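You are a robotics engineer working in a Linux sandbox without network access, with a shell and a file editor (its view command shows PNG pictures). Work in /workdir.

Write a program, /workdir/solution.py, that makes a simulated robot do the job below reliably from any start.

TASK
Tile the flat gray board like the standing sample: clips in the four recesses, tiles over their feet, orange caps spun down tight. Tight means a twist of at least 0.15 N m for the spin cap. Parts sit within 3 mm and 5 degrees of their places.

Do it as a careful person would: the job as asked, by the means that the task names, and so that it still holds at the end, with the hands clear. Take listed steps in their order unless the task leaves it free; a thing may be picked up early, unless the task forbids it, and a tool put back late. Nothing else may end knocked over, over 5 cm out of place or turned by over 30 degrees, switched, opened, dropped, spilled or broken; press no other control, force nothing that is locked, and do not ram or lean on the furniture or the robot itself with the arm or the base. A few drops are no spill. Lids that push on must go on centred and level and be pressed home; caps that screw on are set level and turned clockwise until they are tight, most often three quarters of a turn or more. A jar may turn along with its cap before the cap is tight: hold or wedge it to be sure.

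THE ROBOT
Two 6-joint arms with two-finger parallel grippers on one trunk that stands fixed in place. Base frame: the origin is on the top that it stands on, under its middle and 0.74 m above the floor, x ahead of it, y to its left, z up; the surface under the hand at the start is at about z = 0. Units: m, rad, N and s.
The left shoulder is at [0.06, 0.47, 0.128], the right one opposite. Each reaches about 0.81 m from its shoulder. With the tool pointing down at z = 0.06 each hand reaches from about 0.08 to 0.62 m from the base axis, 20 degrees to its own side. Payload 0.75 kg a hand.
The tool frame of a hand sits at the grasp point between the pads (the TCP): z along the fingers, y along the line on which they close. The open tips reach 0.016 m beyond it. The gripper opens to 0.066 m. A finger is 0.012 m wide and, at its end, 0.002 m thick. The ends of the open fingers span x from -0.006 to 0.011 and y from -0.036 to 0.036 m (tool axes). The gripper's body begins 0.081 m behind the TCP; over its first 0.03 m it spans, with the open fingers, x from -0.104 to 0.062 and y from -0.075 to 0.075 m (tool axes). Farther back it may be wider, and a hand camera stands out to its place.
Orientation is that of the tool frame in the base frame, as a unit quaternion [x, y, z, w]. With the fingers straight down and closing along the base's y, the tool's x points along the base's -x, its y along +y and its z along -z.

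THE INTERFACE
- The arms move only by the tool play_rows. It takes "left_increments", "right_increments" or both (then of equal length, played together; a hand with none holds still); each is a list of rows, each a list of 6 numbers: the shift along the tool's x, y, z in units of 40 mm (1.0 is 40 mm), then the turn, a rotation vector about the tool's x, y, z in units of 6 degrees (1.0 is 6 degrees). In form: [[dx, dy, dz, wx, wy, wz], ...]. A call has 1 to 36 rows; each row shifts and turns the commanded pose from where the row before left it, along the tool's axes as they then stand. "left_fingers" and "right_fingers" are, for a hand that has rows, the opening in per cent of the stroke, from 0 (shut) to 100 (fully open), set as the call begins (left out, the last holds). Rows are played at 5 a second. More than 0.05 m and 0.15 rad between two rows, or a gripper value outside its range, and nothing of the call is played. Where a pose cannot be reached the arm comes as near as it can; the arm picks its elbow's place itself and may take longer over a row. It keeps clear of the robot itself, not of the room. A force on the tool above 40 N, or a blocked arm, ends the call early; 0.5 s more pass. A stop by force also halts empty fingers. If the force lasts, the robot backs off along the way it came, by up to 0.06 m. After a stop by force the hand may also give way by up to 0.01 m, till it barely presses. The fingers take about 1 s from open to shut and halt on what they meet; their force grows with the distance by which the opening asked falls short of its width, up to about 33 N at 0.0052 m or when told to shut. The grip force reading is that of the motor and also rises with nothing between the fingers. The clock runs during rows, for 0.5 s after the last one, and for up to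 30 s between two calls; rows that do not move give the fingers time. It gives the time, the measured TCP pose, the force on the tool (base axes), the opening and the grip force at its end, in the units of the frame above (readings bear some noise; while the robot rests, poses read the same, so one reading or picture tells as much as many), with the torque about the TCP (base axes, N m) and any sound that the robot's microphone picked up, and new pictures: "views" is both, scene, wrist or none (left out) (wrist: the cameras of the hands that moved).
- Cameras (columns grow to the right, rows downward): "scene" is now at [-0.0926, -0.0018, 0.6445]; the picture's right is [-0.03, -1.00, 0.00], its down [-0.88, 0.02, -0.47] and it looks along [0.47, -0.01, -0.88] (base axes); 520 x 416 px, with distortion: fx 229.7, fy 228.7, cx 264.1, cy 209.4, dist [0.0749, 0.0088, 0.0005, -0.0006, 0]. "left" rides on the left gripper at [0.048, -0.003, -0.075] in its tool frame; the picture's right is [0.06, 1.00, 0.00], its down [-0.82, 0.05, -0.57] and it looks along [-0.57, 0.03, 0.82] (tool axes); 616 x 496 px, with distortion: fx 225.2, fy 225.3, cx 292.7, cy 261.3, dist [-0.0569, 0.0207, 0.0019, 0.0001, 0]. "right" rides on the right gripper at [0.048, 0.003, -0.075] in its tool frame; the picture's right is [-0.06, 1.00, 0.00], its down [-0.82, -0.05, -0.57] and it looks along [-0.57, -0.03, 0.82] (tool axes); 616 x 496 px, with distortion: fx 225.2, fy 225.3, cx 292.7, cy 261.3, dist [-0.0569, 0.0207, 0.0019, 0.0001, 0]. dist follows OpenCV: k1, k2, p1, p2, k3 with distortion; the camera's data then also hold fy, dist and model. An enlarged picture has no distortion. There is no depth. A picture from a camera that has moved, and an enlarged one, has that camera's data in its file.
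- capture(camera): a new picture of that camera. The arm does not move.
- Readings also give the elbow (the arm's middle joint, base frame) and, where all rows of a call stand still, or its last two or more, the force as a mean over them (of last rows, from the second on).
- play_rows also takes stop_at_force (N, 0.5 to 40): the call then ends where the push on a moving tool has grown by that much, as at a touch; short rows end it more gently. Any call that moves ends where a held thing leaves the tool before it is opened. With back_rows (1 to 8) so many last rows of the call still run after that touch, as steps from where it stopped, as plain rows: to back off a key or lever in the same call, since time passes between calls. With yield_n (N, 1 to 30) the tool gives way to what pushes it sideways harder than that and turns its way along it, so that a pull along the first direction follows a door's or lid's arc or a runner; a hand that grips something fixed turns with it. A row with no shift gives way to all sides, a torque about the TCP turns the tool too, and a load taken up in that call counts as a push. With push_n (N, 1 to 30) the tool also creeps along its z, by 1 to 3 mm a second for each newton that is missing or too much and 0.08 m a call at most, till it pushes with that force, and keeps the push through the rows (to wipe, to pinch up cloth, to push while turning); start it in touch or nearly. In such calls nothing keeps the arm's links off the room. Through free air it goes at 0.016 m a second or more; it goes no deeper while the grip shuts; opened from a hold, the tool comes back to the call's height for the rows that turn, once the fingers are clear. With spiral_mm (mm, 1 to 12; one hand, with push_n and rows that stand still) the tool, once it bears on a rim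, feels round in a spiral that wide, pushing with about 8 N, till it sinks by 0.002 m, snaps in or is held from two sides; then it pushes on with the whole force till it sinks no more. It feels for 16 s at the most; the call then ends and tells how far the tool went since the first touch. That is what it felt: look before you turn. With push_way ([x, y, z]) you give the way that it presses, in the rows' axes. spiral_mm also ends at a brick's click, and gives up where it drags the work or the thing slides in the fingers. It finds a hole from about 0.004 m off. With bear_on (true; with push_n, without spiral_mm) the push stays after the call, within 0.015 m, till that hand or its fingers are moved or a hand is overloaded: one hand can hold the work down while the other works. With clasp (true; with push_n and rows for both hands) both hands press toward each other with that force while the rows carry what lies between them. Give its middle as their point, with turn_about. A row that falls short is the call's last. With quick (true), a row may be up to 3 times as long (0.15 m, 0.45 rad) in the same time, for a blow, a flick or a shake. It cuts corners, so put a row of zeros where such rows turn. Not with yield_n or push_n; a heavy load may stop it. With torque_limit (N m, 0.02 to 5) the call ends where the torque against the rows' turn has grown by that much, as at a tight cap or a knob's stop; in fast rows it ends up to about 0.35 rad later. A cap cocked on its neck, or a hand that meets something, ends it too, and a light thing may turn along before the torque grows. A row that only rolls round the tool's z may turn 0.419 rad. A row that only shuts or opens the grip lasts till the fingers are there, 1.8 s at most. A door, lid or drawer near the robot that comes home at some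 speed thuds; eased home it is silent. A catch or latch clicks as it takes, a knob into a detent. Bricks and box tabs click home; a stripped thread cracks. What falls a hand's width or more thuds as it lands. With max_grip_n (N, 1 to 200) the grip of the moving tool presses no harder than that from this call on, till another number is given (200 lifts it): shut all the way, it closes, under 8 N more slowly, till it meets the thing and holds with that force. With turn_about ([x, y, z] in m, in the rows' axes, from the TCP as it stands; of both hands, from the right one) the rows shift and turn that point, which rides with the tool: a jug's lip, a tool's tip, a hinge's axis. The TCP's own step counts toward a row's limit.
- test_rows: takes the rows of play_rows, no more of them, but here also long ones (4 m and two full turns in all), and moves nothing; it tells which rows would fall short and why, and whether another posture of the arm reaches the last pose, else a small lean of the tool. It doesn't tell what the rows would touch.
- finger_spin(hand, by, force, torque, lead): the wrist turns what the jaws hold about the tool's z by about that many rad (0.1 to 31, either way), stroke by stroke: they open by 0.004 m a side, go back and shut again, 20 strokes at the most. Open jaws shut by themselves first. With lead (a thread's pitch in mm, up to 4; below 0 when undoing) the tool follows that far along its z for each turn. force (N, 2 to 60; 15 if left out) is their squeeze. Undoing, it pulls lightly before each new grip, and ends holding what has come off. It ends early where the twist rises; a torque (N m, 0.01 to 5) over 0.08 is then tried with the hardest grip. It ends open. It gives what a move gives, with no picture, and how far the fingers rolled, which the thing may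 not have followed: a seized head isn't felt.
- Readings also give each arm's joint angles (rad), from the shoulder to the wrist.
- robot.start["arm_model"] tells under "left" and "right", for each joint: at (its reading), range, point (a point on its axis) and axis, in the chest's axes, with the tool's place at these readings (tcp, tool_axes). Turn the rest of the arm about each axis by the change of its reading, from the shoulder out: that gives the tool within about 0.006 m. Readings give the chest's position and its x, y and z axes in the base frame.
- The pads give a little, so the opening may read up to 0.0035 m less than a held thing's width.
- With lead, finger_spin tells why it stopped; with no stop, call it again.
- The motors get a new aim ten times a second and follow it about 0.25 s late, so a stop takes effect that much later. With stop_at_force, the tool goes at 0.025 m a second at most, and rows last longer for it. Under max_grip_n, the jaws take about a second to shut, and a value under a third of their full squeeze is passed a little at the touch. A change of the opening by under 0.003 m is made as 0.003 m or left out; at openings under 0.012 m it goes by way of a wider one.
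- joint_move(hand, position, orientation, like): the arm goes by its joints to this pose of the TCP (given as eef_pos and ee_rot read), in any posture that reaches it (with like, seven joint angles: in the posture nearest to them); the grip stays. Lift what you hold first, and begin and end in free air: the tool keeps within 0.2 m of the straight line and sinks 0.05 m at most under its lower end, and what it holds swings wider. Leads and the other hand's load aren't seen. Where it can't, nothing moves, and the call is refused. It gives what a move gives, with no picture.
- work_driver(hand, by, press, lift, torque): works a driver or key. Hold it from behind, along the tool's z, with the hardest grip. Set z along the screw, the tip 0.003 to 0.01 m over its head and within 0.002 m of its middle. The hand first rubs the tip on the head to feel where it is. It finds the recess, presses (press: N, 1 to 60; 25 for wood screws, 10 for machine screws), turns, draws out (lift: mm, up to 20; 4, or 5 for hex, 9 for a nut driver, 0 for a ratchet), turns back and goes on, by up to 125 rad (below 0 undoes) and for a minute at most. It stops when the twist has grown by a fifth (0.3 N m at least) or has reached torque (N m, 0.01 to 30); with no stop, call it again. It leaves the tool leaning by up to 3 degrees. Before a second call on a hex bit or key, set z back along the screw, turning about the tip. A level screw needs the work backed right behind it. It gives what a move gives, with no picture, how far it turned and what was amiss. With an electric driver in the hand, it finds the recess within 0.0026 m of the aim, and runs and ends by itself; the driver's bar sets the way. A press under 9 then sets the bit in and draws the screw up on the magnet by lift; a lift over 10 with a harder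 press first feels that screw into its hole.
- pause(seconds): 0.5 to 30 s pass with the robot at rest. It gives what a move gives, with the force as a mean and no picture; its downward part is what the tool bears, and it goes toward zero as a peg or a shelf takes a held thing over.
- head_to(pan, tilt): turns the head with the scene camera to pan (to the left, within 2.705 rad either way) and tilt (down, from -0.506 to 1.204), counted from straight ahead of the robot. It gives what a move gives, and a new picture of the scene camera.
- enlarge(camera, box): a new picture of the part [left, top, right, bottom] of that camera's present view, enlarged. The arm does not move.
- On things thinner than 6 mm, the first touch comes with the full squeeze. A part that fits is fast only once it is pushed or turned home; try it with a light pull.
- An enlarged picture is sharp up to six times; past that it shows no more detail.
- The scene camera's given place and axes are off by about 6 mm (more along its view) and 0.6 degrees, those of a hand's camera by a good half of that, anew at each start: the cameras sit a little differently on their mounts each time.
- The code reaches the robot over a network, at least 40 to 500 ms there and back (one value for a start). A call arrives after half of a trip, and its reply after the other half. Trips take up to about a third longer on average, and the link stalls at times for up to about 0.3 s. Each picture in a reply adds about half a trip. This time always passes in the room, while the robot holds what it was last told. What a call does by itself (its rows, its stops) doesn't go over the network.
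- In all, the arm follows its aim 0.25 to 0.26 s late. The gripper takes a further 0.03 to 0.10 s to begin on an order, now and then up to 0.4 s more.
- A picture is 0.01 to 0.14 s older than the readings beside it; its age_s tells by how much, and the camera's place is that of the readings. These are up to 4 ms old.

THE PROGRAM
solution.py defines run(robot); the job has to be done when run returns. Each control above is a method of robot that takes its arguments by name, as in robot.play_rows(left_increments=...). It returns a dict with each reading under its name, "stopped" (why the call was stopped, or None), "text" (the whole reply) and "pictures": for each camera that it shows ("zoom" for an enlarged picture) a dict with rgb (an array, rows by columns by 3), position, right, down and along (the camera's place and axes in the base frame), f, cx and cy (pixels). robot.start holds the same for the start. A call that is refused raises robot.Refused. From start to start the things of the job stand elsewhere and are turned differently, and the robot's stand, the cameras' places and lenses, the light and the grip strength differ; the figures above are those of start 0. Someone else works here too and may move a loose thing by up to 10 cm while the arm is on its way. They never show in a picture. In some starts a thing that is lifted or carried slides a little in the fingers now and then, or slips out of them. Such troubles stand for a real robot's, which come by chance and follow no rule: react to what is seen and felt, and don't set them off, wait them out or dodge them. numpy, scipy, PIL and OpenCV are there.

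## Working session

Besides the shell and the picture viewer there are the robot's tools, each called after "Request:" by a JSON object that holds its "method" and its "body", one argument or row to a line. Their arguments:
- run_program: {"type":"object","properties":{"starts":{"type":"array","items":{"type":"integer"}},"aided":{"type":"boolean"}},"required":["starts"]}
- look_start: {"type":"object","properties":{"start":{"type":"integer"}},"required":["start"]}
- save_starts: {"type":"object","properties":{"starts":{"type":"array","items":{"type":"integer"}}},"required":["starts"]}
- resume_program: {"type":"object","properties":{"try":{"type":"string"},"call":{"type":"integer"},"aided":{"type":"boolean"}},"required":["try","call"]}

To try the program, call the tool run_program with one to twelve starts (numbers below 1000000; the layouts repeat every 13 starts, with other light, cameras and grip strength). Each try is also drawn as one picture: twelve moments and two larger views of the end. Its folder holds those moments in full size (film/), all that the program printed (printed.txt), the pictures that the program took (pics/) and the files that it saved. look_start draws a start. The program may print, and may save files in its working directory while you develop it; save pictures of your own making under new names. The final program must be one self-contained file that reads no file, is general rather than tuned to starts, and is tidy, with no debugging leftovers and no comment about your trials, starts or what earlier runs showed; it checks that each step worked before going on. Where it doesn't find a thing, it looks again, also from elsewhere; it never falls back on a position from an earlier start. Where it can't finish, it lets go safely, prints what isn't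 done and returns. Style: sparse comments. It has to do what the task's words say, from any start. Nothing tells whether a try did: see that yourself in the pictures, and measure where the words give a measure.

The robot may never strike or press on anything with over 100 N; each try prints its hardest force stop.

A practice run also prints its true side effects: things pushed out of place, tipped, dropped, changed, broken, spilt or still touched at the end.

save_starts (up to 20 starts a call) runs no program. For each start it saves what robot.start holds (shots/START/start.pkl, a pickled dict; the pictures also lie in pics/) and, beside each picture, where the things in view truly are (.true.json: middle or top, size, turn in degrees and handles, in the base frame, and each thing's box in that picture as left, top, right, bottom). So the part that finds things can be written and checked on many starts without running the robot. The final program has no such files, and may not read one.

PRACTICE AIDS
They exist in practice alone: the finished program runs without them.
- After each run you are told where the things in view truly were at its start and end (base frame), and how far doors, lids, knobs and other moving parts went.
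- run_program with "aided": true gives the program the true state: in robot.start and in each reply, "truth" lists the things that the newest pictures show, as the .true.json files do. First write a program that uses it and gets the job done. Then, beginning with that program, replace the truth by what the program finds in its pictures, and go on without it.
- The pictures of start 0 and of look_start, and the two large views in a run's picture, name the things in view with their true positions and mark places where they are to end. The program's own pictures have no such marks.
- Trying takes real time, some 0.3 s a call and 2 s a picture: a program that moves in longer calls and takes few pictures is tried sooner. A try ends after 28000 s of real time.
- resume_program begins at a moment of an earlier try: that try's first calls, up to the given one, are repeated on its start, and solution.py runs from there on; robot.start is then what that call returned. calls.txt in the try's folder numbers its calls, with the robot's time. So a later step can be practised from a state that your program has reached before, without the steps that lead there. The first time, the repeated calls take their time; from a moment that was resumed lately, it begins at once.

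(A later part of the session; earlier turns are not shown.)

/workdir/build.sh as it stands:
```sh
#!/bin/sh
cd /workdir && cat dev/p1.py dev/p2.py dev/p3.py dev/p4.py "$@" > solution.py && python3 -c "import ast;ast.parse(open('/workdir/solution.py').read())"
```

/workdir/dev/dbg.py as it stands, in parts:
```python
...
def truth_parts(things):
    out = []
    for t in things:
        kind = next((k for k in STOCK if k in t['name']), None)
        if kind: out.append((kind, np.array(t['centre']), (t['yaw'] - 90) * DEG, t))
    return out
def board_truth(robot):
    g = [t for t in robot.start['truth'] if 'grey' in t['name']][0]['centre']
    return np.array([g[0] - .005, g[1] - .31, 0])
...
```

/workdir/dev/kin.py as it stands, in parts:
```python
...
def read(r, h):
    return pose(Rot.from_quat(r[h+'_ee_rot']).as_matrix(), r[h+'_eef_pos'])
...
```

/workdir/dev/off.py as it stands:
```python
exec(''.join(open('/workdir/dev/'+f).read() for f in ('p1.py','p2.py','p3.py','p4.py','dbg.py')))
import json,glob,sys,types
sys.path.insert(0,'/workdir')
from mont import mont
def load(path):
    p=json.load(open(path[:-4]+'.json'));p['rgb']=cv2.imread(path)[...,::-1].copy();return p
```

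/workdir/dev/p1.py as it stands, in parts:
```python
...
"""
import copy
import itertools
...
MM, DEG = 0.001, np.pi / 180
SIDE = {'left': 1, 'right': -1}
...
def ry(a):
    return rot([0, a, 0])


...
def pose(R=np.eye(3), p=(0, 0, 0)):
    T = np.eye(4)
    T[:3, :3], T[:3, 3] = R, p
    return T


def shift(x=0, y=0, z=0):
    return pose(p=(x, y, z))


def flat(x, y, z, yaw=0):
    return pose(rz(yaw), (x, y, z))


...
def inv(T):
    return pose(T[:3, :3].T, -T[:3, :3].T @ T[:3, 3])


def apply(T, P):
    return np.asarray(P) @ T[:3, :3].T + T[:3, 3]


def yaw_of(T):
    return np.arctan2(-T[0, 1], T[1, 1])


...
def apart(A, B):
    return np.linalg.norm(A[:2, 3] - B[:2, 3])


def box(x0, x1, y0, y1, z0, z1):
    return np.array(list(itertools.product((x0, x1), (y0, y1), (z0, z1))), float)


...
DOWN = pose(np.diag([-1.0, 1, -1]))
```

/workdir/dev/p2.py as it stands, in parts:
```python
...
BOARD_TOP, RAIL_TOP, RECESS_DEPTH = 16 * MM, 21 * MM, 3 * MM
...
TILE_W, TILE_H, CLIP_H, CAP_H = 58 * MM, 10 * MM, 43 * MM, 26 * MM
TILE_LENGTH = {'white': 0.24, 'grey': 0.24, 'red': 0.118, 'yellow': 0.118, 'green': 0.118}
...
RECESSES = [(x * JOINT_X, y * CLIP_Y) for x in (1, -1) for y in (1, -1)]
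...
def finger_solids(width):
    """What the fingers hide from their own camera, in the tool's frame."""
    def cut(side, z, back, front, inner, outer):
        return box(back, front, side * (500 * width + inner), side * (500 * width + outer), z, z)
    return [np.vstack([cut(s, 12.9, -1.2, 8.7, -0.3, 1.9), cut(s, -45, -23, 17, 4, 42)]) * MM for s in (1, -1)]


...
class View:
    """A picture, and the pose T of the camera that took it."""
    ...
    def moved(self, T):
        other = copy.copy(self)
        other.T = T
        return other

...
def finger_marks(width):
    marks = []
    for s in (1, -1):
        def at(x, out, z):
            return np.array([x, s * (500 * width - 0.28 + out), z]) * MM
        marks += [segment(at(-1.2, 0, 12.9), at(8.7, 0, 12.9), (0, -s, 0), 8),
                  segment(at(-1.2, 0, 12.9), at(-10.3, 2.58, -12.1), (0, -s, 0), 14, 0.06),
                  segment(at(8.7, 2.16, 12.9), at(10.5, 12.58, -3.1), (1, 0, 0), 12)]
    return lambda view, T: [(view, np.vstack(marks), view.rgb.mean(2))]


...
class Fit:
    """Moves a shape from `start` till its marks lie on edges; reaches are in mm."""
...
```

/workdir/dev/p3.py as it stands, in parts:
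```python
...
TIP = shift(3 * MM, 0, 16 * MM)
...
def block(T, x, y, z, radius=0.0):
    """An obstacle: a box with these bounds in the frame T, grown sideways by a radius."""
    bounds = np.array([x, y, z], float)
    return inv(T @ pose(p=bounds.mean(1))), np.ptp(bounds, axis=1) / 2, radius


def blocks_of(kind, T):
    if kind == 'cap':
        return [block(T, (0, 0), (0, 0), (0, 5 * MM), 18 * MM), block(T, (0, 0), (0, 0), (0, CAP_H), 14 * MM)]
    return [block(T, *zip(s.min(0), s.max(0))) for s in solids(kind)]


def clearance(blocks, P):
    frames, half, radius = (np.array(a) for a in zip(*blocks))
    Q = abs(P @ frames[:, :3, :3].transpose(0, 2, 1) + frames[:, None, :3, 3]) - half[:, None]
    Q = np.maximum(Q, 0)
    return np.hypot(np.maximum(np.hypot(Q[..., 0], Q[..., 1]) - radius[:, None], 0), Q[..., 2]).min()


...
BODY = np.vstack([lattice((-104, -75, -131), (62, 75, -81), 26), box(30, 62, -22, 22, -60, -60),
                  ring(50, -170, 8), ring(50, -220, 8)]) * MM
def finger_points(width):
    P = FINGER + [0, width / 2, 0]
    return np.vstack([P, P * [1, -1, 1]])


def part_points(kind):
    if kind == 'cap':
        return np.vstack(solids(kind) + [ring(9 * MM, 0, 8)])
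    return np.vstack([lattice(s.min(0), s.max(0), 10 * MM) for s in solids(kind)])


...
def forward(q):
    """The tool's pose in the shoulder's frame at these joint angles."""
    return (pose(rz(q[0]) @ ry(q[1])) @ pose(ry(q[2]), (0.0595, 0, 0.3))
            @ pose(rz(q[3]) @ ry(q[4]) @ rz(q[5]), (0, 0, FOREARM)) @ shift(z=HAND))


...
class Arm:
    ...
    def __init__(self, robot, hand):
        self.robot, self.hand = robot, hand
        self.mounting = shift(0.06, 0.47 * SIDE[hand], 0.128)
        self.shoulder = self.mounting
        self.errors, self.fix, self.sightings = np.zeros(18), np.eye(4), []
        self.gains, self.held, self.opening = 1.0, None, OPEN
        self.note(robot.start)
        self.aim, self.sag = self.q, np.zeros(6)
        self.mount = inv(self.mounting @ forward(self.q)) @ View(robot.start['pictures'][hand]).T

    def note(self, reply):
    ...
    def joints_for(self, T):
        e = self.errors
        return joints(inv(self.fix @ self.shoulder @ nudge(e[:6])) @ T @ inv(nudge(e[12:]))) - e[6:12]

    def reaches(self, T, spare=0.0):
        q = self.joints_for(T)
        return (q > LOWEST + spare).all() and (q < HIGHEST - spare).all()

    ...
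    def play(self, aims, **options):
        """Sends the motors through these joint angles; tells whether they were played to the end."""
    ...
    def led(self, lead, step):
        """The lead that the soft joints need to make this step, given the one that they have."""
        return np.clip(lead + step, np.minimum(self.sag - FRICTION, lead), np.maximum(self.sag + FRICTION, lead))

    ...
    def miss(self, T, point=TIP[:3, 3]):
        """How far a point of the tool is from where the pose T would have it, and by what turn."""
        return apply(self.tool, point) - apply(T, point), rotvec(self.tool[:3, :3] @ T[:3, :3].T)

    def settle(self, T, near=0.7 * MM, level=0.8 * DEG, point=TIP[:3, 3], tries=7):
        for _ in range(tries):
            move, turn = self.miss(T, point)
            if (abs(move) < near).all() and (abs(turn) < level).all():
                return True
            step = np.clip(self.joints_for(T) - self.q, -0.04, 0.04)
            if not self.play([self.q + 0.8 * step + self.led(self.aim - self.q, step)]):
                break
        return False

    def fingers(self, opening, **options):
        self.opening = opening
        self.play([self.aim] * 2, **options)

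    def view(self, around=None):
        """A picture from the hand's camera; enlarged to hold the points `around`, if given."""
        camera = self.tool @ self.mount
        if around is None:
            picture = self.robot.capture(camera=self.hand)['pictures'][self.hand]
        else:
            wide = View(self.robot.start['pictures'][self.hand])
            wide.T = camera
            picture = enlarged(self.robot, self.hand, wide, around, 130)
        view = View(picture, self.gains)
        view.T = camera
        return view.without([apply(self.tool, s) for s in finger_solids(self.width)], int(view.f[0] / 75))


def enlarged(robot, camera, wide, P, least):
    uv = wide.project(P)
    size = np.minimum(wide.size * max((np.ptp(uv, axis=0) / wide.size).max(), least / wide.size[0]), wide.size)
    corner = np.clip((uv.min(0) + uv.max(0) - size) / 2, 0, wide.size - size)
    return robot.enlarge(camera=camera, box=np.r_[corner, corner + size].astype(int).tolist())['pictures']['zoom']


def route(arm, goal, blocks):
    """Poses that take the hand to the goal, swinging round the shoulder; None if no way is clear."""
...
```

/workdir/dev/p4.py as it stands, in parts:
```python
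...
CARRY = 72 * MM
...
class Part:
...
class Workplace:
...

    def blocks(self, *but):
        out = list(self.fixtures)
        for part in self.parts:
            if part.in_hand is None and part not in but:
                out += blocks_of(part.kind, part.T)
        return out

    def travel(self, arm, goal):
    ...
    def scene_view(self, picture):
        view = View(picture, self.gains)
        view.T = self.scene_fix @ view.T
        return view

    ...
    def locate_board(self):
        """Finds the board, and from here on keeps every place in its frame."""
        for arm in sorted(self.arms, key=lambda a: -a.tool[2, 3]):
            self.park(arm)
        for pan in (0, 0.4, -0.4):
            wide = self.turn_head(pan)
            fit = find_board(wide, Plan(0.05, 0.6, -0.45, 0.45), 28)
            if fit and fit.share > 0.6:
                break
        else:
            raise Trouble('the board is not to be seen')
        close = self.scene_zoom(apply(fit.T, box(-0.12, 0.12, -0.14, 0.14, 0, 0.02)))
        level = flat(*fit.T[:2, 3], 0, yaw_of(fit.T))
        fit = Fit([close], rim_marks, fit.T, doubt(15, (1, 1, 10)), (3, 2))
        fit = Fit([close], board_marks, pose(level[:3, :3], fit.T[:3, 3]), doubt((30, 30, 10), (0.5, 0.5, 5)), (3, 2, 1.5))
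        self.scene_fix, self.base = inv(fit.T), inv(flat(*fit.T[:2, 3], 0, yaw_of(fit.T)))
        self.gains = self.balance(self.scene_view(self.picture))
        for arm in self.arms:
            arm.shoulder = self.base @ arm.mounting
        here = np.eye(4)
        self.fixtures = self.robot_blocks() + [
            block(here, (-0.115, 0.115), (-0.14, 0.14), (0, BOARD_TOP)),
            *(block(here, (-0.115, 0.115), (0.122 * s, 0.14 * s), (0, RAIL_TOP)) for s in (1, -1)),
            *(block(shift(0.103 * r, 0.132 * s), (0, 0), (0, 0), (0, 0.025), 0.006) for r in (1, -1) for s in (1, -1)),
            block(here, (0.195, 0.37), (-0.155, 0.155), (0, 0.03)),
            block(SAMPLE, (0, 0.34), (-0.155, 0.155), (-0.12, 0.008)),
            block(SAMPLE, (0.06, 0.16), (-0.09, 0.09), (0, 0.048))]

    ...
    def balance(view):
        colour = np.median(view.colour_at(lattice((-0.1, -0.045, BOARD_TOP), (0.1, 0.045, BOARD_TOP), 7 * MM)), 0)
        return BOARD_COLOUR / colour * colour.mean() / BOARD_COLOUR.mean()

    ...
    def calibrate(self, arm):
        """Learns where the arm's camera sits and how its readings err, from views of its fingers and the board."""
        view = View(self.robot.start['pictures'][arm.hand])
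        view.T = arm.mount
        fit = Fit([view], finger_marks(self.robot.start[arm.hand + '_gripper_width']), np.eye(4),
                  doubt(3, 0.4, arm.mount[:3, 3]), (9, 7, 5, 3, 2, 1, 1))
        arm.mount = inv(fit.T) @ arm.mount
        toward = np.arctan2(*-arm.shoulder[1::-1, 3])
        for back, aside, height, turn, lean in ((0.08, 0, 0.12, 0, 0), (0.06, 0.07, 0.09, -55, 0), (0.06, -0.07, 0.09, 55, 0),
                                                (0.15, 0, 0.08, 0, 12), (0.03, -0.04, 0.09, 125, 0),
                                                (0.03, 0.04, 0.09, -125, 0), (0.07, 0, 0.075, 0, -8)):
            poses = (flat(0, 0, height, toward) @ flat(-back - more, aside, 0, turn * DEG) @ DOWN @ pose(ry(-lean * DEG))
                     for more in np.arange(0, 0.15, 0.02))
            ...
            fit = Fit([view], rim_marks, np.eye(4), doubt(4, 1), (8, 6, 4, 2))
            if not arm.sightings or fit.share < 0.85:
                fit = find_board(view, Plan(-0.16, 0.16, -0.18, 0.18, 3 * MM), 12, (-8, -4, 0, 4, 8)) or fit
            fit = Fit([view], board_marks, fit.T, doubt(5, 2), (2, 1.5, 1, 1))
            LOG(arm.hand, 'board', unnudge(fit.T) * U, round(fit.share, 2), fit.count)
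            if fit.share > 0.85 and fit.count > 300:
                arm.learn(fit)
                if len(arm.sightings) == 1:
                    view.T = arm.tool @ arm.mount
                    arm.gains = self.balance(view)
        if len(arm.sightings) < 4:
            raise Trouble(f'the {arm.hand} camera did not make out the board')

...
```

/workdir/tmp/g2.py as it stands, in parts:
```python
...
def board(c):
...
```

```bash
cd /workdir && python3 - <<'E'
s=open('dev/p2.py').read()
s=s.replace("cut(s, 12.9, -1.2, 8.7, -0.3, 1.9), cut(s, -45, -23, 17, 4, 42)","cut(s, 14.8, -1.2, 8.7, -0.3, 1.9), cut(s, -43, -23, 17, 4, 42)")
s=s.replace("12.9)","14.8)").replace("2.58, -12.1)","2.58, -10.2)").replace("12.58, -3.1)","12.58, -1.2)")
open('dev/p2.py','w').write(s)

s=open('dev/p3.py').read()
old=s[s.index("    def settle("):s.index("    def fingers(")]
new='''    def settle(self, T, near=0.8 * MM, high=1.0 * MM, point=TIP[:3, 3], tries=6):
        """Trims the pose till a point of the tool is near enough sideways and in height."""
        for left in range(tries, -1, -1):
            move, turn = self.miss(T, point)
            good = (abs(move[:2]) < near).all() and abs(move[2]) < high and (abs(turn) < 0.9 * DEG).all()
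            if good or not left:
                return good
            step = np.clip(self.joints_for(shift(z=move[2] * (abs(move[2]) < high)) @ T) - self.q, -0.04, 0.04)
            stiff = step * [0, 1.5, 0.5, 0, 0, 0] * (abs(step) > 0.002)
            lead = self.aim - self.q
            if not self.play([self.q + 0.75 * step + self.led(lead, stiff * (stiff * (lead - self.sag) < 0))]):
                return False

'''
s=s.replace(old,new)
s=s.replace('''        camera = self.tool @ self.mount
        if around is None:
            picture = self.robot.capture(camera=self.hand)['pictures'][self.hand]
        else:
            wide = View(self.robot.start['pictures'][self.hand])
            wide.T = camera
            picture = enlarged(self.robot, self.hand, wide, around, 130)
        view = View(picture, self.gains)
        view.T = camera
''','''        if around is None:
            self.play([self.aim], views='wrist')
            picture = self.reply['pictures'][self.hand]
        else:
            picture = enlarged(self.robot, self.hand, self.lens.moved(self.tool @ self.mount), around, 130)
        view = View(picture, self.gains).moved(self.tool @ self.mount)
''')
s=s.replace('''        self.mount = inv(self.mounting @ forward(self.q)) @ View(robot.start['pictures'][hand]).T
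''','''        self.lens = View(robot.start['pictures'][hand])
        self.mount = inv(self.mounting @ forward(self.q)) @ self.lens.T
''')
s=s.replace('''    return inv(T @ pose(p=bounds.mean(1))), np.ptp(bounds, axis=1) / 2, radius
''','''    return inv(T @ pose(p=bounds.mean(1))), np.ptp(bounds, axis=1) / 2, radius, apply(T, box(*bounds.ravel()))[:, 2].max()
''')
s=s.replace("frames, half, radius = (np.array(a) for a in zip(*blocks))","frames, half, radius, _ = blocks")
s=s.replace('''def clearance(''','''def stacked(blocks, above=-1.0):
    return [np.array(column) for column in zip(*(b for b in blocks if b[3] > above))]


def clearance(''')
open('dev/p3.py','w').write(s)

s=open('dev/p4.py').read()
s=s.replace('''    def blocks(self, *but):
        out = list(self.fixtures)
        for part in self.parts:
            if part.in_hand is None and part not in but:
                out += blocks_of(part.kind, part.T)
        return out
''','''    def blocks(self, but=None, above=-1.0):
        loose = [b for p in self.parts if p.in_hand is None and p is not but for b in blocks_of(p.kind, p.T)]
        return stacked(self.fixtures + loose, above)
''')
s=s.replace('''        view = View(self.robot.start['pictures'][arm.hand])
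        view.T = arm.mount
        fit = Fit([view], finger_marks''','''        fit = Fit([arm.lens.moved(arm.mount)], finger_marks''')
s=s.replace('''                    view.T = arm.tool @ arm.mount
                    arm.gains = self.balance(view)''','''                    arm.gains = self.balance(view.moved(arm.tool @ arm.mount))''')
s=s.replace('''        self.scene_fix, self.base = inv(fit.T), inv(flat(*fit.T[:2, 3], 0, yaw_of(fit.T)))
        self.gains = self.balance(self.scene_view(self.picture))
        for arm in self.arms:''','''        self.scene_fix = inv(fit.T)
        self.gains = self.balance(self.scene_view(self.picture))
        self.adopt(inv(flat(*fit.T[:2, 3], 0, yaw_of(fit.T))))

    def adopt(self, base):
        self.base = base
        for arm in self.arms:''')
open('dev/p4.py','w').write(s)
E
cat > dev/p5.py <<'E'


# ---------------------------------------------------------------- taking hold

def up(T, height):
    return shift(z=height) @ T


def hover(place, grip):
    return up(place @ grip, CARRY - place[2, 3])


def hand_at(x, y, z, yaw, lean=0.0):
    """The tool's pose with its fingertips at a point, leaning about the line on which they close."""
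    return flat(x, y, z + 6 * MM * abs(np.sin(lean)), yaw) @ DOWN @ pose(ry(lean)) @ inv(TIP)


Grip = collections.namedtuple('Grip', 'T opening cost final')


def grips_of(kind):
    """Ways to hold a part, in its frame; `final` ones can also fit it to the board."""
    if kind == 'clip':
        holds = [(0, 22, yaw, gap, (yaw % 180 == 0) * 3 + (gap < 30), yaw % 180 != 0)
                 for yaw in (90, -90, 0, 180) for gap in (40, 22)]
    elif kind == 'cap':
        holds = [(0, 10, yaw, gap, gap < 45, True) for yaw in range(0, 360, 30) for gap in (50, 38)]
    else:
        holds = [(y, 2.5, yaw, 66, abs(y) / 12, True) for yaw in (90, -90) for y in (0, 18, -18, 34, -34)]
    return [Grip(hand_at(0, y * MM, z * MM, yaw * DEG, lean * DEG), gap * MM, cost + abs(lean) / 6,
                 final and (lean == 0 if kind == 'cap' else abs(lean) < 20))
            for y, z, yaw, gap, cost, final in holds for lean in (0, 7, -7, 14, -14, 22, -22)]


def turns(kind, T, step=180):
    return [T @ flat(0, 0, 0, a * DEG) for a in range(0, 360, 30 if kind == 'cap' else step)]


def effort(arm, place, grip, blocks):
    """How awkward it is to hold a part at a place by this grip; None where it cannot be done."""
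    low, high = place @ grip.T, hover(place, grip.T)
    if not (arm.reaches(high) and arm.reaches(low)):
        return None
    room = min(clearance(blocks, apply(T, finger_points(grip.opening))) for T in (low, up(low, 0.02)))
    if room < 2.5 * MM or min(clearance(blocks, apply(T, BODY)) for T in (low, high)) < 12 * MM:
        return None
    q = arm.joints_for(high)
    return grip.cost / 2 + 0.1 * q[5] ** 2 + 5 * max(0.75 - q[2], 0) + max(7 - room / MM, 0) / 2


class Planner(Workplace):
    """Chooses hands and grips, and spots where a part can change hands."""

    def options(self, part, places, among):
        blocks = self.blocks(part, places[0][2, 3] + 4 * MM)
        found = [(effort(arm, T, grip, blocks), arm, grip, T) for arm, grip in among for T in places]
        return sorted((f for f in found if f[0] is not None), key=lambda f: f[0])

    def spots(self, part):
        """Places where a part can be set down, on the bench or on what is built so far."""
        tiled = sum(p.done for p in self.parts if p.kind in TILE_LENGTH) == 4
        z, half_x = (BOARD_TOP + TILE_H, 0.085) if tiled else (BOARD_TOP, 0.112)
        holes = [] if part.kind in TILE_LENGTH else [block(shift(x, y), (-0.019, 0.019), (-0.013, 0.013), (0, 0.017))
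                                                      for x, y in RECESSES]
        levels = {h: [np.concatenate(c) for c in zip(self.blocks(part, h + MM), *([stacked(holes)] if holes else []))]
                  for h in (0.0, z)}
        points = part_points(part.kind)
        for x, y in itertools.product(np.arange(-0.26, 0.1, 0.02), np.arange(-0.3, 0.31, 0.02)):
            height = z if abs(x) < 0.115 and abs(y) < 0.14 else 0.0
            for T in turns(part.kind, shift(x, y, height), 30)[:1 if part.kind == 'cap' else 6]:
                P = apply(T, points)
                if not height or (abs(P[:, 0]).max() < half_x and abs(P[:, 1]).max() < 0.118):
                    room = clearance(levels[height], P)
                    if room > 10 * MM:
                        yield T, room

    def plan(self, part, goal, relays):
        """The next move of a part: (cost, arm, grip, place), where the place is the goal or a stop on the way."""
        pairs = [(arm, grip) for arm in self.arms for grip in grips_of(part.kind)]
        takes = self.options(part, [part.T], pairs)
        taking = {id(grip): cost for cost, _, grip, _ in takes}
        if not relays:
            puts = self.options(part, turns(part.kind, goal), [t[1:3] for t in takes if t[2].final])
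            return min(((cost + taking[id(grip)], arm, grip, T) for cost, arm, grip, T in puts),
                       key=lambda p: p[0], default=None)
        puts = self.options(part, turns(part.kind, goal), [p for p in pairs if p[1].final])
        putting = {id(grip): cost for cost, _, grip, _ in puts[::-1]}
        first = [t[1:3] for t in takes[:8]]
        second = list({id(p[2]): p[1:3] for p in puts}.values())[:8]
        if not first or not second:
            return None
        spots = [(5 * (apart(T, part.T) + apart(T, goal)) + max(30 - room / MM, 0) / 15, T) for T, room in self.spots(part)
                 if all(min(apart(arm.shoulder, T) for arm, _ in hands) < 0.6 for hands in (first, second))]
        best, tried = None, 0
        for detour, T in sorted(spots, key=lambda s: s[0]):
            laid = self.options(part, turns(part.kind, T), first)
            again = laid and self.options(part, turns(part.kind, T), second)
            if again:
                cost, arm, grip, place = min(((c + taking[id(g)], a, g, P) for c, a, g, P in laid), key=lambda p: p[0])
                cost += detour + min(c + putting[id(g)] for c, _, g, _ in again)
                best = min(best or (np.inf,), (cost, arm, grip, place), key=lambda p: p[0])
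                tried += 1
                if tried == 25:
                    break
        return best
E
sed -i 's/^import copy/import collections\nimport copy/' dev/p1.py
sed -i "s/'p4.py','dbg.py'/'p4.py','p5.py','dbg.py'/" dev/off.py
cat > tmp/t10.py <<'E'
exec(open('dev/off.py').read())
def world(s,cls=Planner):
    d=pickle.load(open(f'shots/{s}/start.pkl','rb'));d['truth']=json.load(open(f'shots/{s}/pics/000_scene.true.json'))['things']
    r=types.SimpleNamespace(start=d);B=board_truth(r);w=cls(r);w.adopt(shift(*-B))
    w.parts=[Part(k,flat(*(c-B)[:2],0,yaw)) for k,c,yaw,t in truth_parts(d['truth'])]
    for a in w.arms:
        a.q=a.joints_for(a.shoulder@flat(0,0,0,.15*SIDE[a.hand])@shift(.25,0,.09)@DOWN)
    return w,B
def desc(p):
    c,a,g,T=p;return '%s c%.1f y%.0f ln%.0f op%.0f'%(a.hand[0],c,(g.T@TIP)[1,3]*1000,np.degrees(np.arccos(-g.T[2,2])),g.opening*1000)
if __name__=='__main__':
  for s in map(int,sys.argv[1:]):
    w,B=world(s);t0=time.time();print('layout',s,B)
    steps=[('clip',flat(x,y,.013)) for x,y in sorted(RECESSES,key=lambda r:-r[1])]+[('red',flat(0,.061,.016)),('yellow',flat(0,-.061,.016)),('white',flat(.072,0,.016)),('white',flat(-.072,0,.016))]+[('cap',flat(x,y,.057)) for x,y in sorted(RECESSES,key=lambda r:-r[1])]
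    for kind,goal in steps:
        out=''
        for hop in range(3):
            for relays in (False,True):
                ps=[(w.plan(p,goal,relays),p) for p in w.parts if p.kind==kind and not p.done];ps=[p for p in ps if p[0]]
                if ps: break
            if not ps: out+=' NONE';break
            plan,p=min(ps,key=lambda p:p[0][0]);c,arm,g,T=plan
            ok=''
            arm.opening=g.opening
            for k,(place) in enumerate((p.T,T)):
                H=hover(place,g.T);r=route(arm,H,w.blocks());ok+=' NOROUTE' if r is None else ' %d'%len(r);arm.q=arm.joints_for(H)
                p.in_hand=inv(g.T);arm.held=p;arm.opening=0.058 if kind in TILE_LENGTH else 0.01
            p.in_hand=arm.held=None
            out+=' (%d,%d) %s%s ->'%(*(p.T[:2,3]+B[:2])*1000,desc(plan),ok);p.T=T
            if not relays:
                p.done=True
                if kind=='cap': p.T=up(T,-.031)
                if kind=='white': p.T=shift(-.01*np.sign(T[0,3]))@T
                break
        print('  ',kind,out)
    print('   %.0fs'%(time.time()-t0))
E
python3 tmp/t10.py 0 1 2 3 4 5 6 > tmp/o1.txt & python3 tmp/t10.py 7 8 9 10 11 12 > tmp/o2.txt; wait; cat tmp/o1.txt tmp/o2.txt
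```

```text
layout 0 [0.32 0.1  0.  ]
   clip  (416,-99) r c3.1 y0 ln0 op40 22 13 -> (139,60) l c0.1 y0 ln0 op40 26 10 ->
   clip  (465,-205) r c3.1 y0 ln0 op40 18 18 -> (139,60) l c0.1 y0 ln0 op40 10 8 ->
   clip  (486,-263) r c1.7 y0 ln7 op40 22 14 ->
   clip  (479,-42) r c8.2 y0 ln22 op40 9 7 -> (399,-99) r c0.1 y0 ln0 op40 16 13 ->
   red  (305,-379) r c6.1 y0 ln0 op66 21 23 -> (239,60) l c2.3 y-18 ln0 op66 26 26 ->
   yellow  (165,-44) l c3.4 y34 ln0 op66 12 7 ->
   white  (81,187) l c2.0 y0 ln0 op66 14 16 ->
   white  (490,388) l c2.2 y0 ln0 op66 15 16 ->
   cap  (363,-253) r c2.9 y0 ln0 op50 16 12 -> (159,-59) l c0.0 y0 ln0 op50 8 14 ->
   cap  (493,-143) r c3.0 y0 ln0 op50 16 17 -> (139,60) l c0.0 y0 ln0 op50 10 8 ->
   cap  (510,-335) r c3.3 y0 ln0 op50 24 20 -> (159,-59) l c0.0 y0 ln0 op50 12 9 ->
   cap  NONE
   53s
layout 1 [0.32 0.   0.  ]
   clip  (373,-153) r c3.7 y0 ln14 op40 22 25 ->
   clip  (317,-199) r c2.1 y0 ln7 op40 33 12 ->
   clip  (410,-199) r c0.2 y0 ln0 op40 12 6 ->
   clip  (463,-83) r c7.4 y0 ln14 op40 17 32 -> (339,0) r c0.0 y0 ln0 op40 15 5 ->
   red  (376,-382) r c2.8 y18 ln7 op66 18 22 ->
   yellow  (202,-225) r c1.6 y18 ln0 op66 13 12 ->
   white  (113,221) l c3.2 y0 ln7 op66 19 15 ->
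   white  (521,301) l c2.2 y0 ln0 op66 34 34 ->
   cap  (183,-34) l c0.4 y0 ln0 op50 11 8 ->
   cap  (420,-262) r c1.8 y0 ln0 op50 11 13 -> (319,0) l c0.0 y0 ln0 op50 4 3 ->
   cap  (456,-481) r c0.0 y0 ln0 op50 24 19 ->
   cap  (563,-229) r c3.3 y0 ln7 op50 34 26 -> (399,-199) r c0.0 y0 ln0 op50 2 7 ->
   22s
layout 2 [0.32 0.1  0.  ]
   clip  (183,132) l c0.3 y0 ln0 op40 20 8 ->
   clip  (351,-70) l c3.0 y0 ln14 op40 9 11 ->
   clip  (352,-124) r c1.6 y0 ln7 op40 19 7 ->
   clip  (641,-268) r c4.4 y0 ln14 op40 15 37 ->
   red  (195,-383) r c8.4 y0 ln22 op66 29 17 -> (139,0) l c1.5 y-18 ln0 op66 13 11 ->
   yellow  (247,-134) r c3.3 y18 ln7 op66 17 13 ->
   white  (485,396) l c2.2 y0 ln0 op66 13 15 ->
   white  (79,264) l c2.2 y0 ln0 op66 17 12 ->
   cap  (110,-110) r c1.9 y0 ln0 op50 11 5 -> (159,-59) l c0.0 y0 ln0 op50 8 14 ->
   cap  (453,45) l c2.8 y0 ln7 op50 18 17 -> (379,100) l c0.0 y0 ln0 op50 2 5 ->
   cap  (476,-276) r c3.0 y0 ln0 op50 17 17 -> (159,-59) l c0.0 y0 ln0 op50 12 9 ->
   cap  (593,-132) r c7.8 y0 ln22 op50 31 28 -> (159,-59) l c0.0 y0 ln0 op50 9 7 ->
   55s
layout 3 [ 0.32 -0.1   0.  ]
   clip  (179,-266) r c0.0 y0 ln0 op40 13 12 ->
   clip  (329,-489) r c0.2 y0 ln0 op40 24 24 ->
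   clip  (426,-570) r c0.2 y0 ln0 op40 27 25 ->
   clip  (74,-293) r c0.2 y0 ln0 op40 15 12 ->
   red  (458,-479) r c2.4 y-18 ln0 op66 25 21 ->
   yellow  (299,-293) r c1.6 y18 ln0 op66 11 16 ->
   white  (168,152) r c6.2 y-18 ln14 op66 12 15 ->
   white  (494,208) l c4.6 y0 ln14 op66 20 17 ->
   cap  (298,-620) r c0.0 y0 ln0 op50 24 36 ->
   cap  (468,-290) r c0.2 y0 ln0 op50 22 28 ->
   cap  (467,-172) r c5.2 y0 ln22 op50 20 13 -> (379,-99) r c0.0 y0 ln0 op50 8 3 ->
   cap  (476,5) l c6.8 y0 ln22 op50 20 10 -> (259,-79) r c0.0 y0 ln0 op50 6 4 ->
   14s
layout 4 [0.32 0.1  0.  ]
   clip  (276,-76) l c2.1 y0 ln7 op40 33 12 ->
   clip  (155,-186) r c2.1 y0 ln0 op40 17 8 -> (139,0) l c0.0 y0 ln0 op40 13 10 ->
   clip  (370,-67) r c1.5 y0 ln7 op40 10 4 ->
   clip  (91,-325) r c5.8 y0 ln22 op40 19 9 -> (139,-200) r c0.0 y0 ln0 op40 4 11 ->
   red  (310,-385) r c5.1 y0 ln0 op66 21 24 -> (139,40) l c1.5 y-18 ln0 op66 9 9 ->
   yellow  (151,-86) l c2.5 y18 ln0 op66 16 10 ->
   white  (90,239) l c2.1 y0 ln0 op66 19 16 ->
   white  (464,471) l c2.2 y0 ln0 op66 29 36 ->
   cap  (386,-267) r c3.0 y0 ln0 op50 18 13 -> (159,-59) l c0.0 y0 ln0 op50 8 14 ->
   cap  (525,-337) r c3.6 y0 ln0 op50 20 20 -> (159,-59) l c0.0 y0 ln0 op50 14 12 ->
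   cap  (568,-176) r c4.8 y0 ln7 op50 26 20 -> (159,-59) l c0.0 y0 ln0 op50 12 9 ->
   cap  (466,-20) r c5.6 y0 ln14 op50 17 14 -> (159,-59) l c0.0 y0 ln0 op50 9 7 ->
   73s
layout 5 [ 0.27 -0.05  0.  ]
   clip  (331,-578) r c0.0 y0 ln0 op40 6 39 ->
   clip  (122,-58) l c1.6 y0 ln7 op40 37 6 ->
   clip  (399,-147) r c1.8 y0 ln7 op40 15 14 ->
   clip  (191,108) l c5.2 y0 ln14 op22 14 13 ->
   red  (337,-486) r c2.2 y18 ln0 op66 20 25 ->
   yellow  (160,-263) r c1.7 y18 ln0 op66 11 15 ->
   white  (528,323) l c3.9 y0 ln7 op66 25 25 ->
   white  (107,257) l c2.1 y0 ln0 op66 15 13 ->
   cap  (531,-475) r c0.0 y0 ln0 op50 25 26 ->
   cap  (356,-263) r c0.0 y0 ln0 op50 13 14 ->
   cap  (555,-385) r c0.0 y0 ln0 op50 25 18 ->
   cap  (513,-276) r c3.3 y0 ln7 op50 33 26 -> (349,-249) r c0.0 y0 ln0 op50 2 7 ->
   10s
layout 6 [0.32 0.   0.  ]
   clip  (525,-497) r c3.7 y0 ln14 op40 11 27 ->
   clip  (321,-216) r c2.1 y0 ln7 op40 13 17 ->
   clip  (496,-365) r c0.2 y0 ln0 op40 21 14 ->
   clip  (456,-36) r c3.1 y0 ln14 op40 18 16 ->
   red  (250,-489) r c2.9 y-18 ln7 op66 31 34 ->
   yellow  (188,-184) r c1.9 y-18 ln0 op66 21 20 ->
   white  (133,216) l c3.2 y0 ln7 op66 15 15 ->
   white  (502,281) l c2.0 y0 ln0 op66 19 21 ->
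   cap  (136,40) l c0.0 y0 ln0 op50 5 9 ->
   cap  (62,-304) r c2.2 y0 ln0 op50 17 16 -> (259,0) l c0.0 y0 ln0 op50 5 4 ->
   cap  (458,-102) r c3.0 y0 ln7 op50 19 22 -> (399,-199) r c0.0 y0 ln0 op50 2 6 ->
   cap  (618,-271) r c4.1 y0 ln7 op50 21 12 -> (399,-199) r c0.0 y0 ln0 op50 2 7 ->
   31s
layout 7 [0.32 0.   0.  ]
   clip  (540,-353) r c3.7 y0 ln14 op40 15 21 ->
   clip  (493,-442) r c1.9 y0 ln7 op40 22 25 ->
   clip  (465,-141) r c4.8 y0 ln22 op40 12 4 -> (399,-199) r c0.0 y0 ln0 op40 4 9 ->
   clip  (457,31) r c8.9 y0 ln22 op40 20 34 -> (339,0) r c0.0 y0 ln0 op40 16 5 ->
   red  (280,-430) r c2.7 y18 ln7 op66 20 25 ->
   yellow  (271,-208) r c1.5 y18 ln0 op66 9 7 ->
   white  (48,227) l c3.3 y0 ln7 op66 19 21 ->
   white  (506,225) l c4.9 y0 ln14 op66 15 15 ->
   cap  (131,-59) l c0.0 y0 ln0 op50 5 11 ->
   cap  (474,-268) r c1.9 y0 ln0 op50 12 14 -> (319,0) l c0.0 y0 ln0 op50 4 3 ->
   cap  (660,-375) r c4.6 y0 ln14 op50 26 14 -> (399,-199) r c0.0 y0 ln0 op50 3 6 ->
   cap  (456,110) l c6.0 y0 ln7 op38 21 20 -> (299,0) r c0.0 y0 ln0 op50 4 3 ->
   27s
layout 8 [0.32 0.1  0.  ]
   clip  (268,-292) r c3.1 y0 ln0 op40 11 17 -> (139,20) l c0.1 y0 ln0 op40 29 11 ->
   clip  (376,-269) r c3.0 y0 ln0 op40 17 17 -> (139,20) l c0.0 y0 ln0 op40 11 9 ->
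   clip  (555,-304) r c1.5 y0 ln7 op40 21 16 ->
   clip  (496,-207) r c0.2 y0 ln0 op40 21 20 ->
   red  (412,-432) r c5.4 y0 ln0 op66 24 29 -> (139,60) l c1.5 y18 ln0 op66 9 9 ->
   yellow  (137,-89) l c2.5 y18 ln0 op66 17 9 ->
   white  (490,394) l c2.0 y0 ln0 op66 42 20 ->
   white  (225,411) l c2.1 y0 ln0 op66 16 16 ->
   cap  (255,-75) r c2.0 y0 ln0 op50 8 4 -> (159,-59) l c0.0 y0 ln0 op50 8 14 ->
   cap  (436,-146) r c2.7 y0 ln0 op50 13 15 -> (139,60) l c0.0 y0 ln0 op50 10 8 ->
   cap  (459,19) l c4.3 y0 ln14 op50 19 13 -> (379,100) l c0.0 y0 ln0 op50 7 3 ->
   cap  (528,-111) r c4.9 y0 ln7 op50 29 28 -> (159,-59) l c0.0 y0 ln0 op50 9 7 ->
   63s
layout 9 [0.32 0.   0.  ]
   clip  (183,-85) l c1.2 y0 ln7 op40 35 11 ->
   clip  (427,-554) r c1.9 y0 ln7 op40 6 32 ->
   clip  (451,-334) r c0.1 y0 ln0 op40 19 12 ->
   clip  (523,-419) r c0.1 y0 ln0 op40 21 21 ->
   red  (285,-409) r c2.7 y18 ln7 op66 17 22 ->
   yellow  (195,-218) r c1.7 y18 ln0 op66 17 16 ->
   white  (443,362) l c3.3 y0 ln7 op66 14 17 ->
   white  (129,287) l c2.2 y0 ln0 op66 16 15 ->
   cap  (356,-192) r c1.3 y0 ln0 op50 7 9 -> (339,0) l c0.0 y0 ln0 op50 5 3 ->
   cap  (451,-185) r c1.7 y0 ln0 op50 22 22 -> (339,0) l c0.0 y0 ln0 op50 3 4 ->
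   cap  (453,-272) r c0.0 y0 ln0 op50 13 10 ->
   cap  (454,71) l c2.9 y0 ln7 op50 18 17 -> (299,0) r c0.0 y0 ln0 op50 4 3 ->
   36s
layout 10 [ 0.32 -0.1   0.  ]
   clip  (372,-439) r c0.0 y0 ln0 op40 6 21 ->
   clip  (520,-421) r c0.0 y0 ln0 op40 22 22 ->
   clip  (378,-509) r c0.2 y0 ln0 op40 25 22 ->
   clip  NONE
   red  (254,-539) r c2.2 y-18 ln0 op66 21 28 ->
   yellow  (156,-249) r c1.7 y-18 ln0 op66 32 9 ->
   white  (151,180) l c4.2 y0 ln0 op66 18 13 -> (139,80) r c2.0 y0 ln0 op66 13 13 ->
   white  (511,231) l c4.4 y0 ln14 op66 16 21 ->
   cap  (513,-619) r c0.0 y0 ln0 op50 25 28 ->
   cap  (443,-347) r c0.0 y0 ln0 op50 17 16 ->
   cap  (416,-263) r c0.1 y0 ln0 op50 12 6 ->
   cap  (522,-327) r c0.4 y0 ln0 op50 30 22 ->
   9s
layout 11 [ 0.32 -0.1   0.  ]
   clip  (54,-244) r c0.0 y0 ln0 op40 18 17 ->
   clip  (78,-308) r c0.0 y0 ln0 op40 18 15 ->
   clip  (540,-451) r c0.1 y0 ln0 op40 24 17 ->
   clip  (408,-593) r c0.1 y0 ln0 op40 19 19 ->
   red  (174,-620) r c2.2 y-18 ln0 op66 27 37 ->
   yellow  NONE
   white  (130,200) l c3.8 y0 ln0 op66 17 9 -> (139,80) r c1.6 y18 ln0 op66 26 13 ->
   white  (465,225) l c4.5 y0 ln14 op66 17 18 ->
   cap  (432,-508) r c0.0 y0 ln0 op50 20 24 ->
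   cap  (361,-522) r c0.0 y0 ln0 op50 27 26 ->
   cap  (499,-339) r c0.0 y0 ln0 op50 19 14 ->
   cap  (461,-208) r c4.8 y0 ln14 op50 19 21 -> (379,-360) r c0.0 y0 ln0 op50 3 9 ->
   14s
layout 12 [0.32 0.   0.  ]
   clip  (180,-68) l c0.2 y0 ln0 op40 35 9 ->
   clip  (346,-243) r c2.0 y0 ln7 op40 13 13 ->
   clip  (561,-264) r c0.1 y0 ln0 op40 28 24 ->
   clip  (397,-179) r c0.2 y0 ln0 op40 19 19 ->
   red  (274,-429) r c2.7 y18 ln7 op66 19 24 ->
   yellow  (234,-219) r c1.6 y18 ln0 op66 15 14 ->
   white  (534,350) l c3.2 y0 ln7 op66 14 23 ->
   white  (86,243) l c2.0 y0 ln0 op66 17 12 ->
   cap  (474,-178) r c1.9 y0 ln0 op50 32 29 -> (339,0) l c0.0 y0 ln0 op50 5 3 ->
   cap  (401,-412) r c2.5 y0 ln0 op50 20 21 -> (299,0) l c0.0 y0 ln0 op50 4 3 ->
   cap  (556,-358) r c0.0 y0 ln0 op50 20 15 ->
   cap  (460,-118) r c3.2 y0 ln7 op50 20 19 -> (299,0) r c0.0 y0 ln0 op50 2 3 ->
   38s
```

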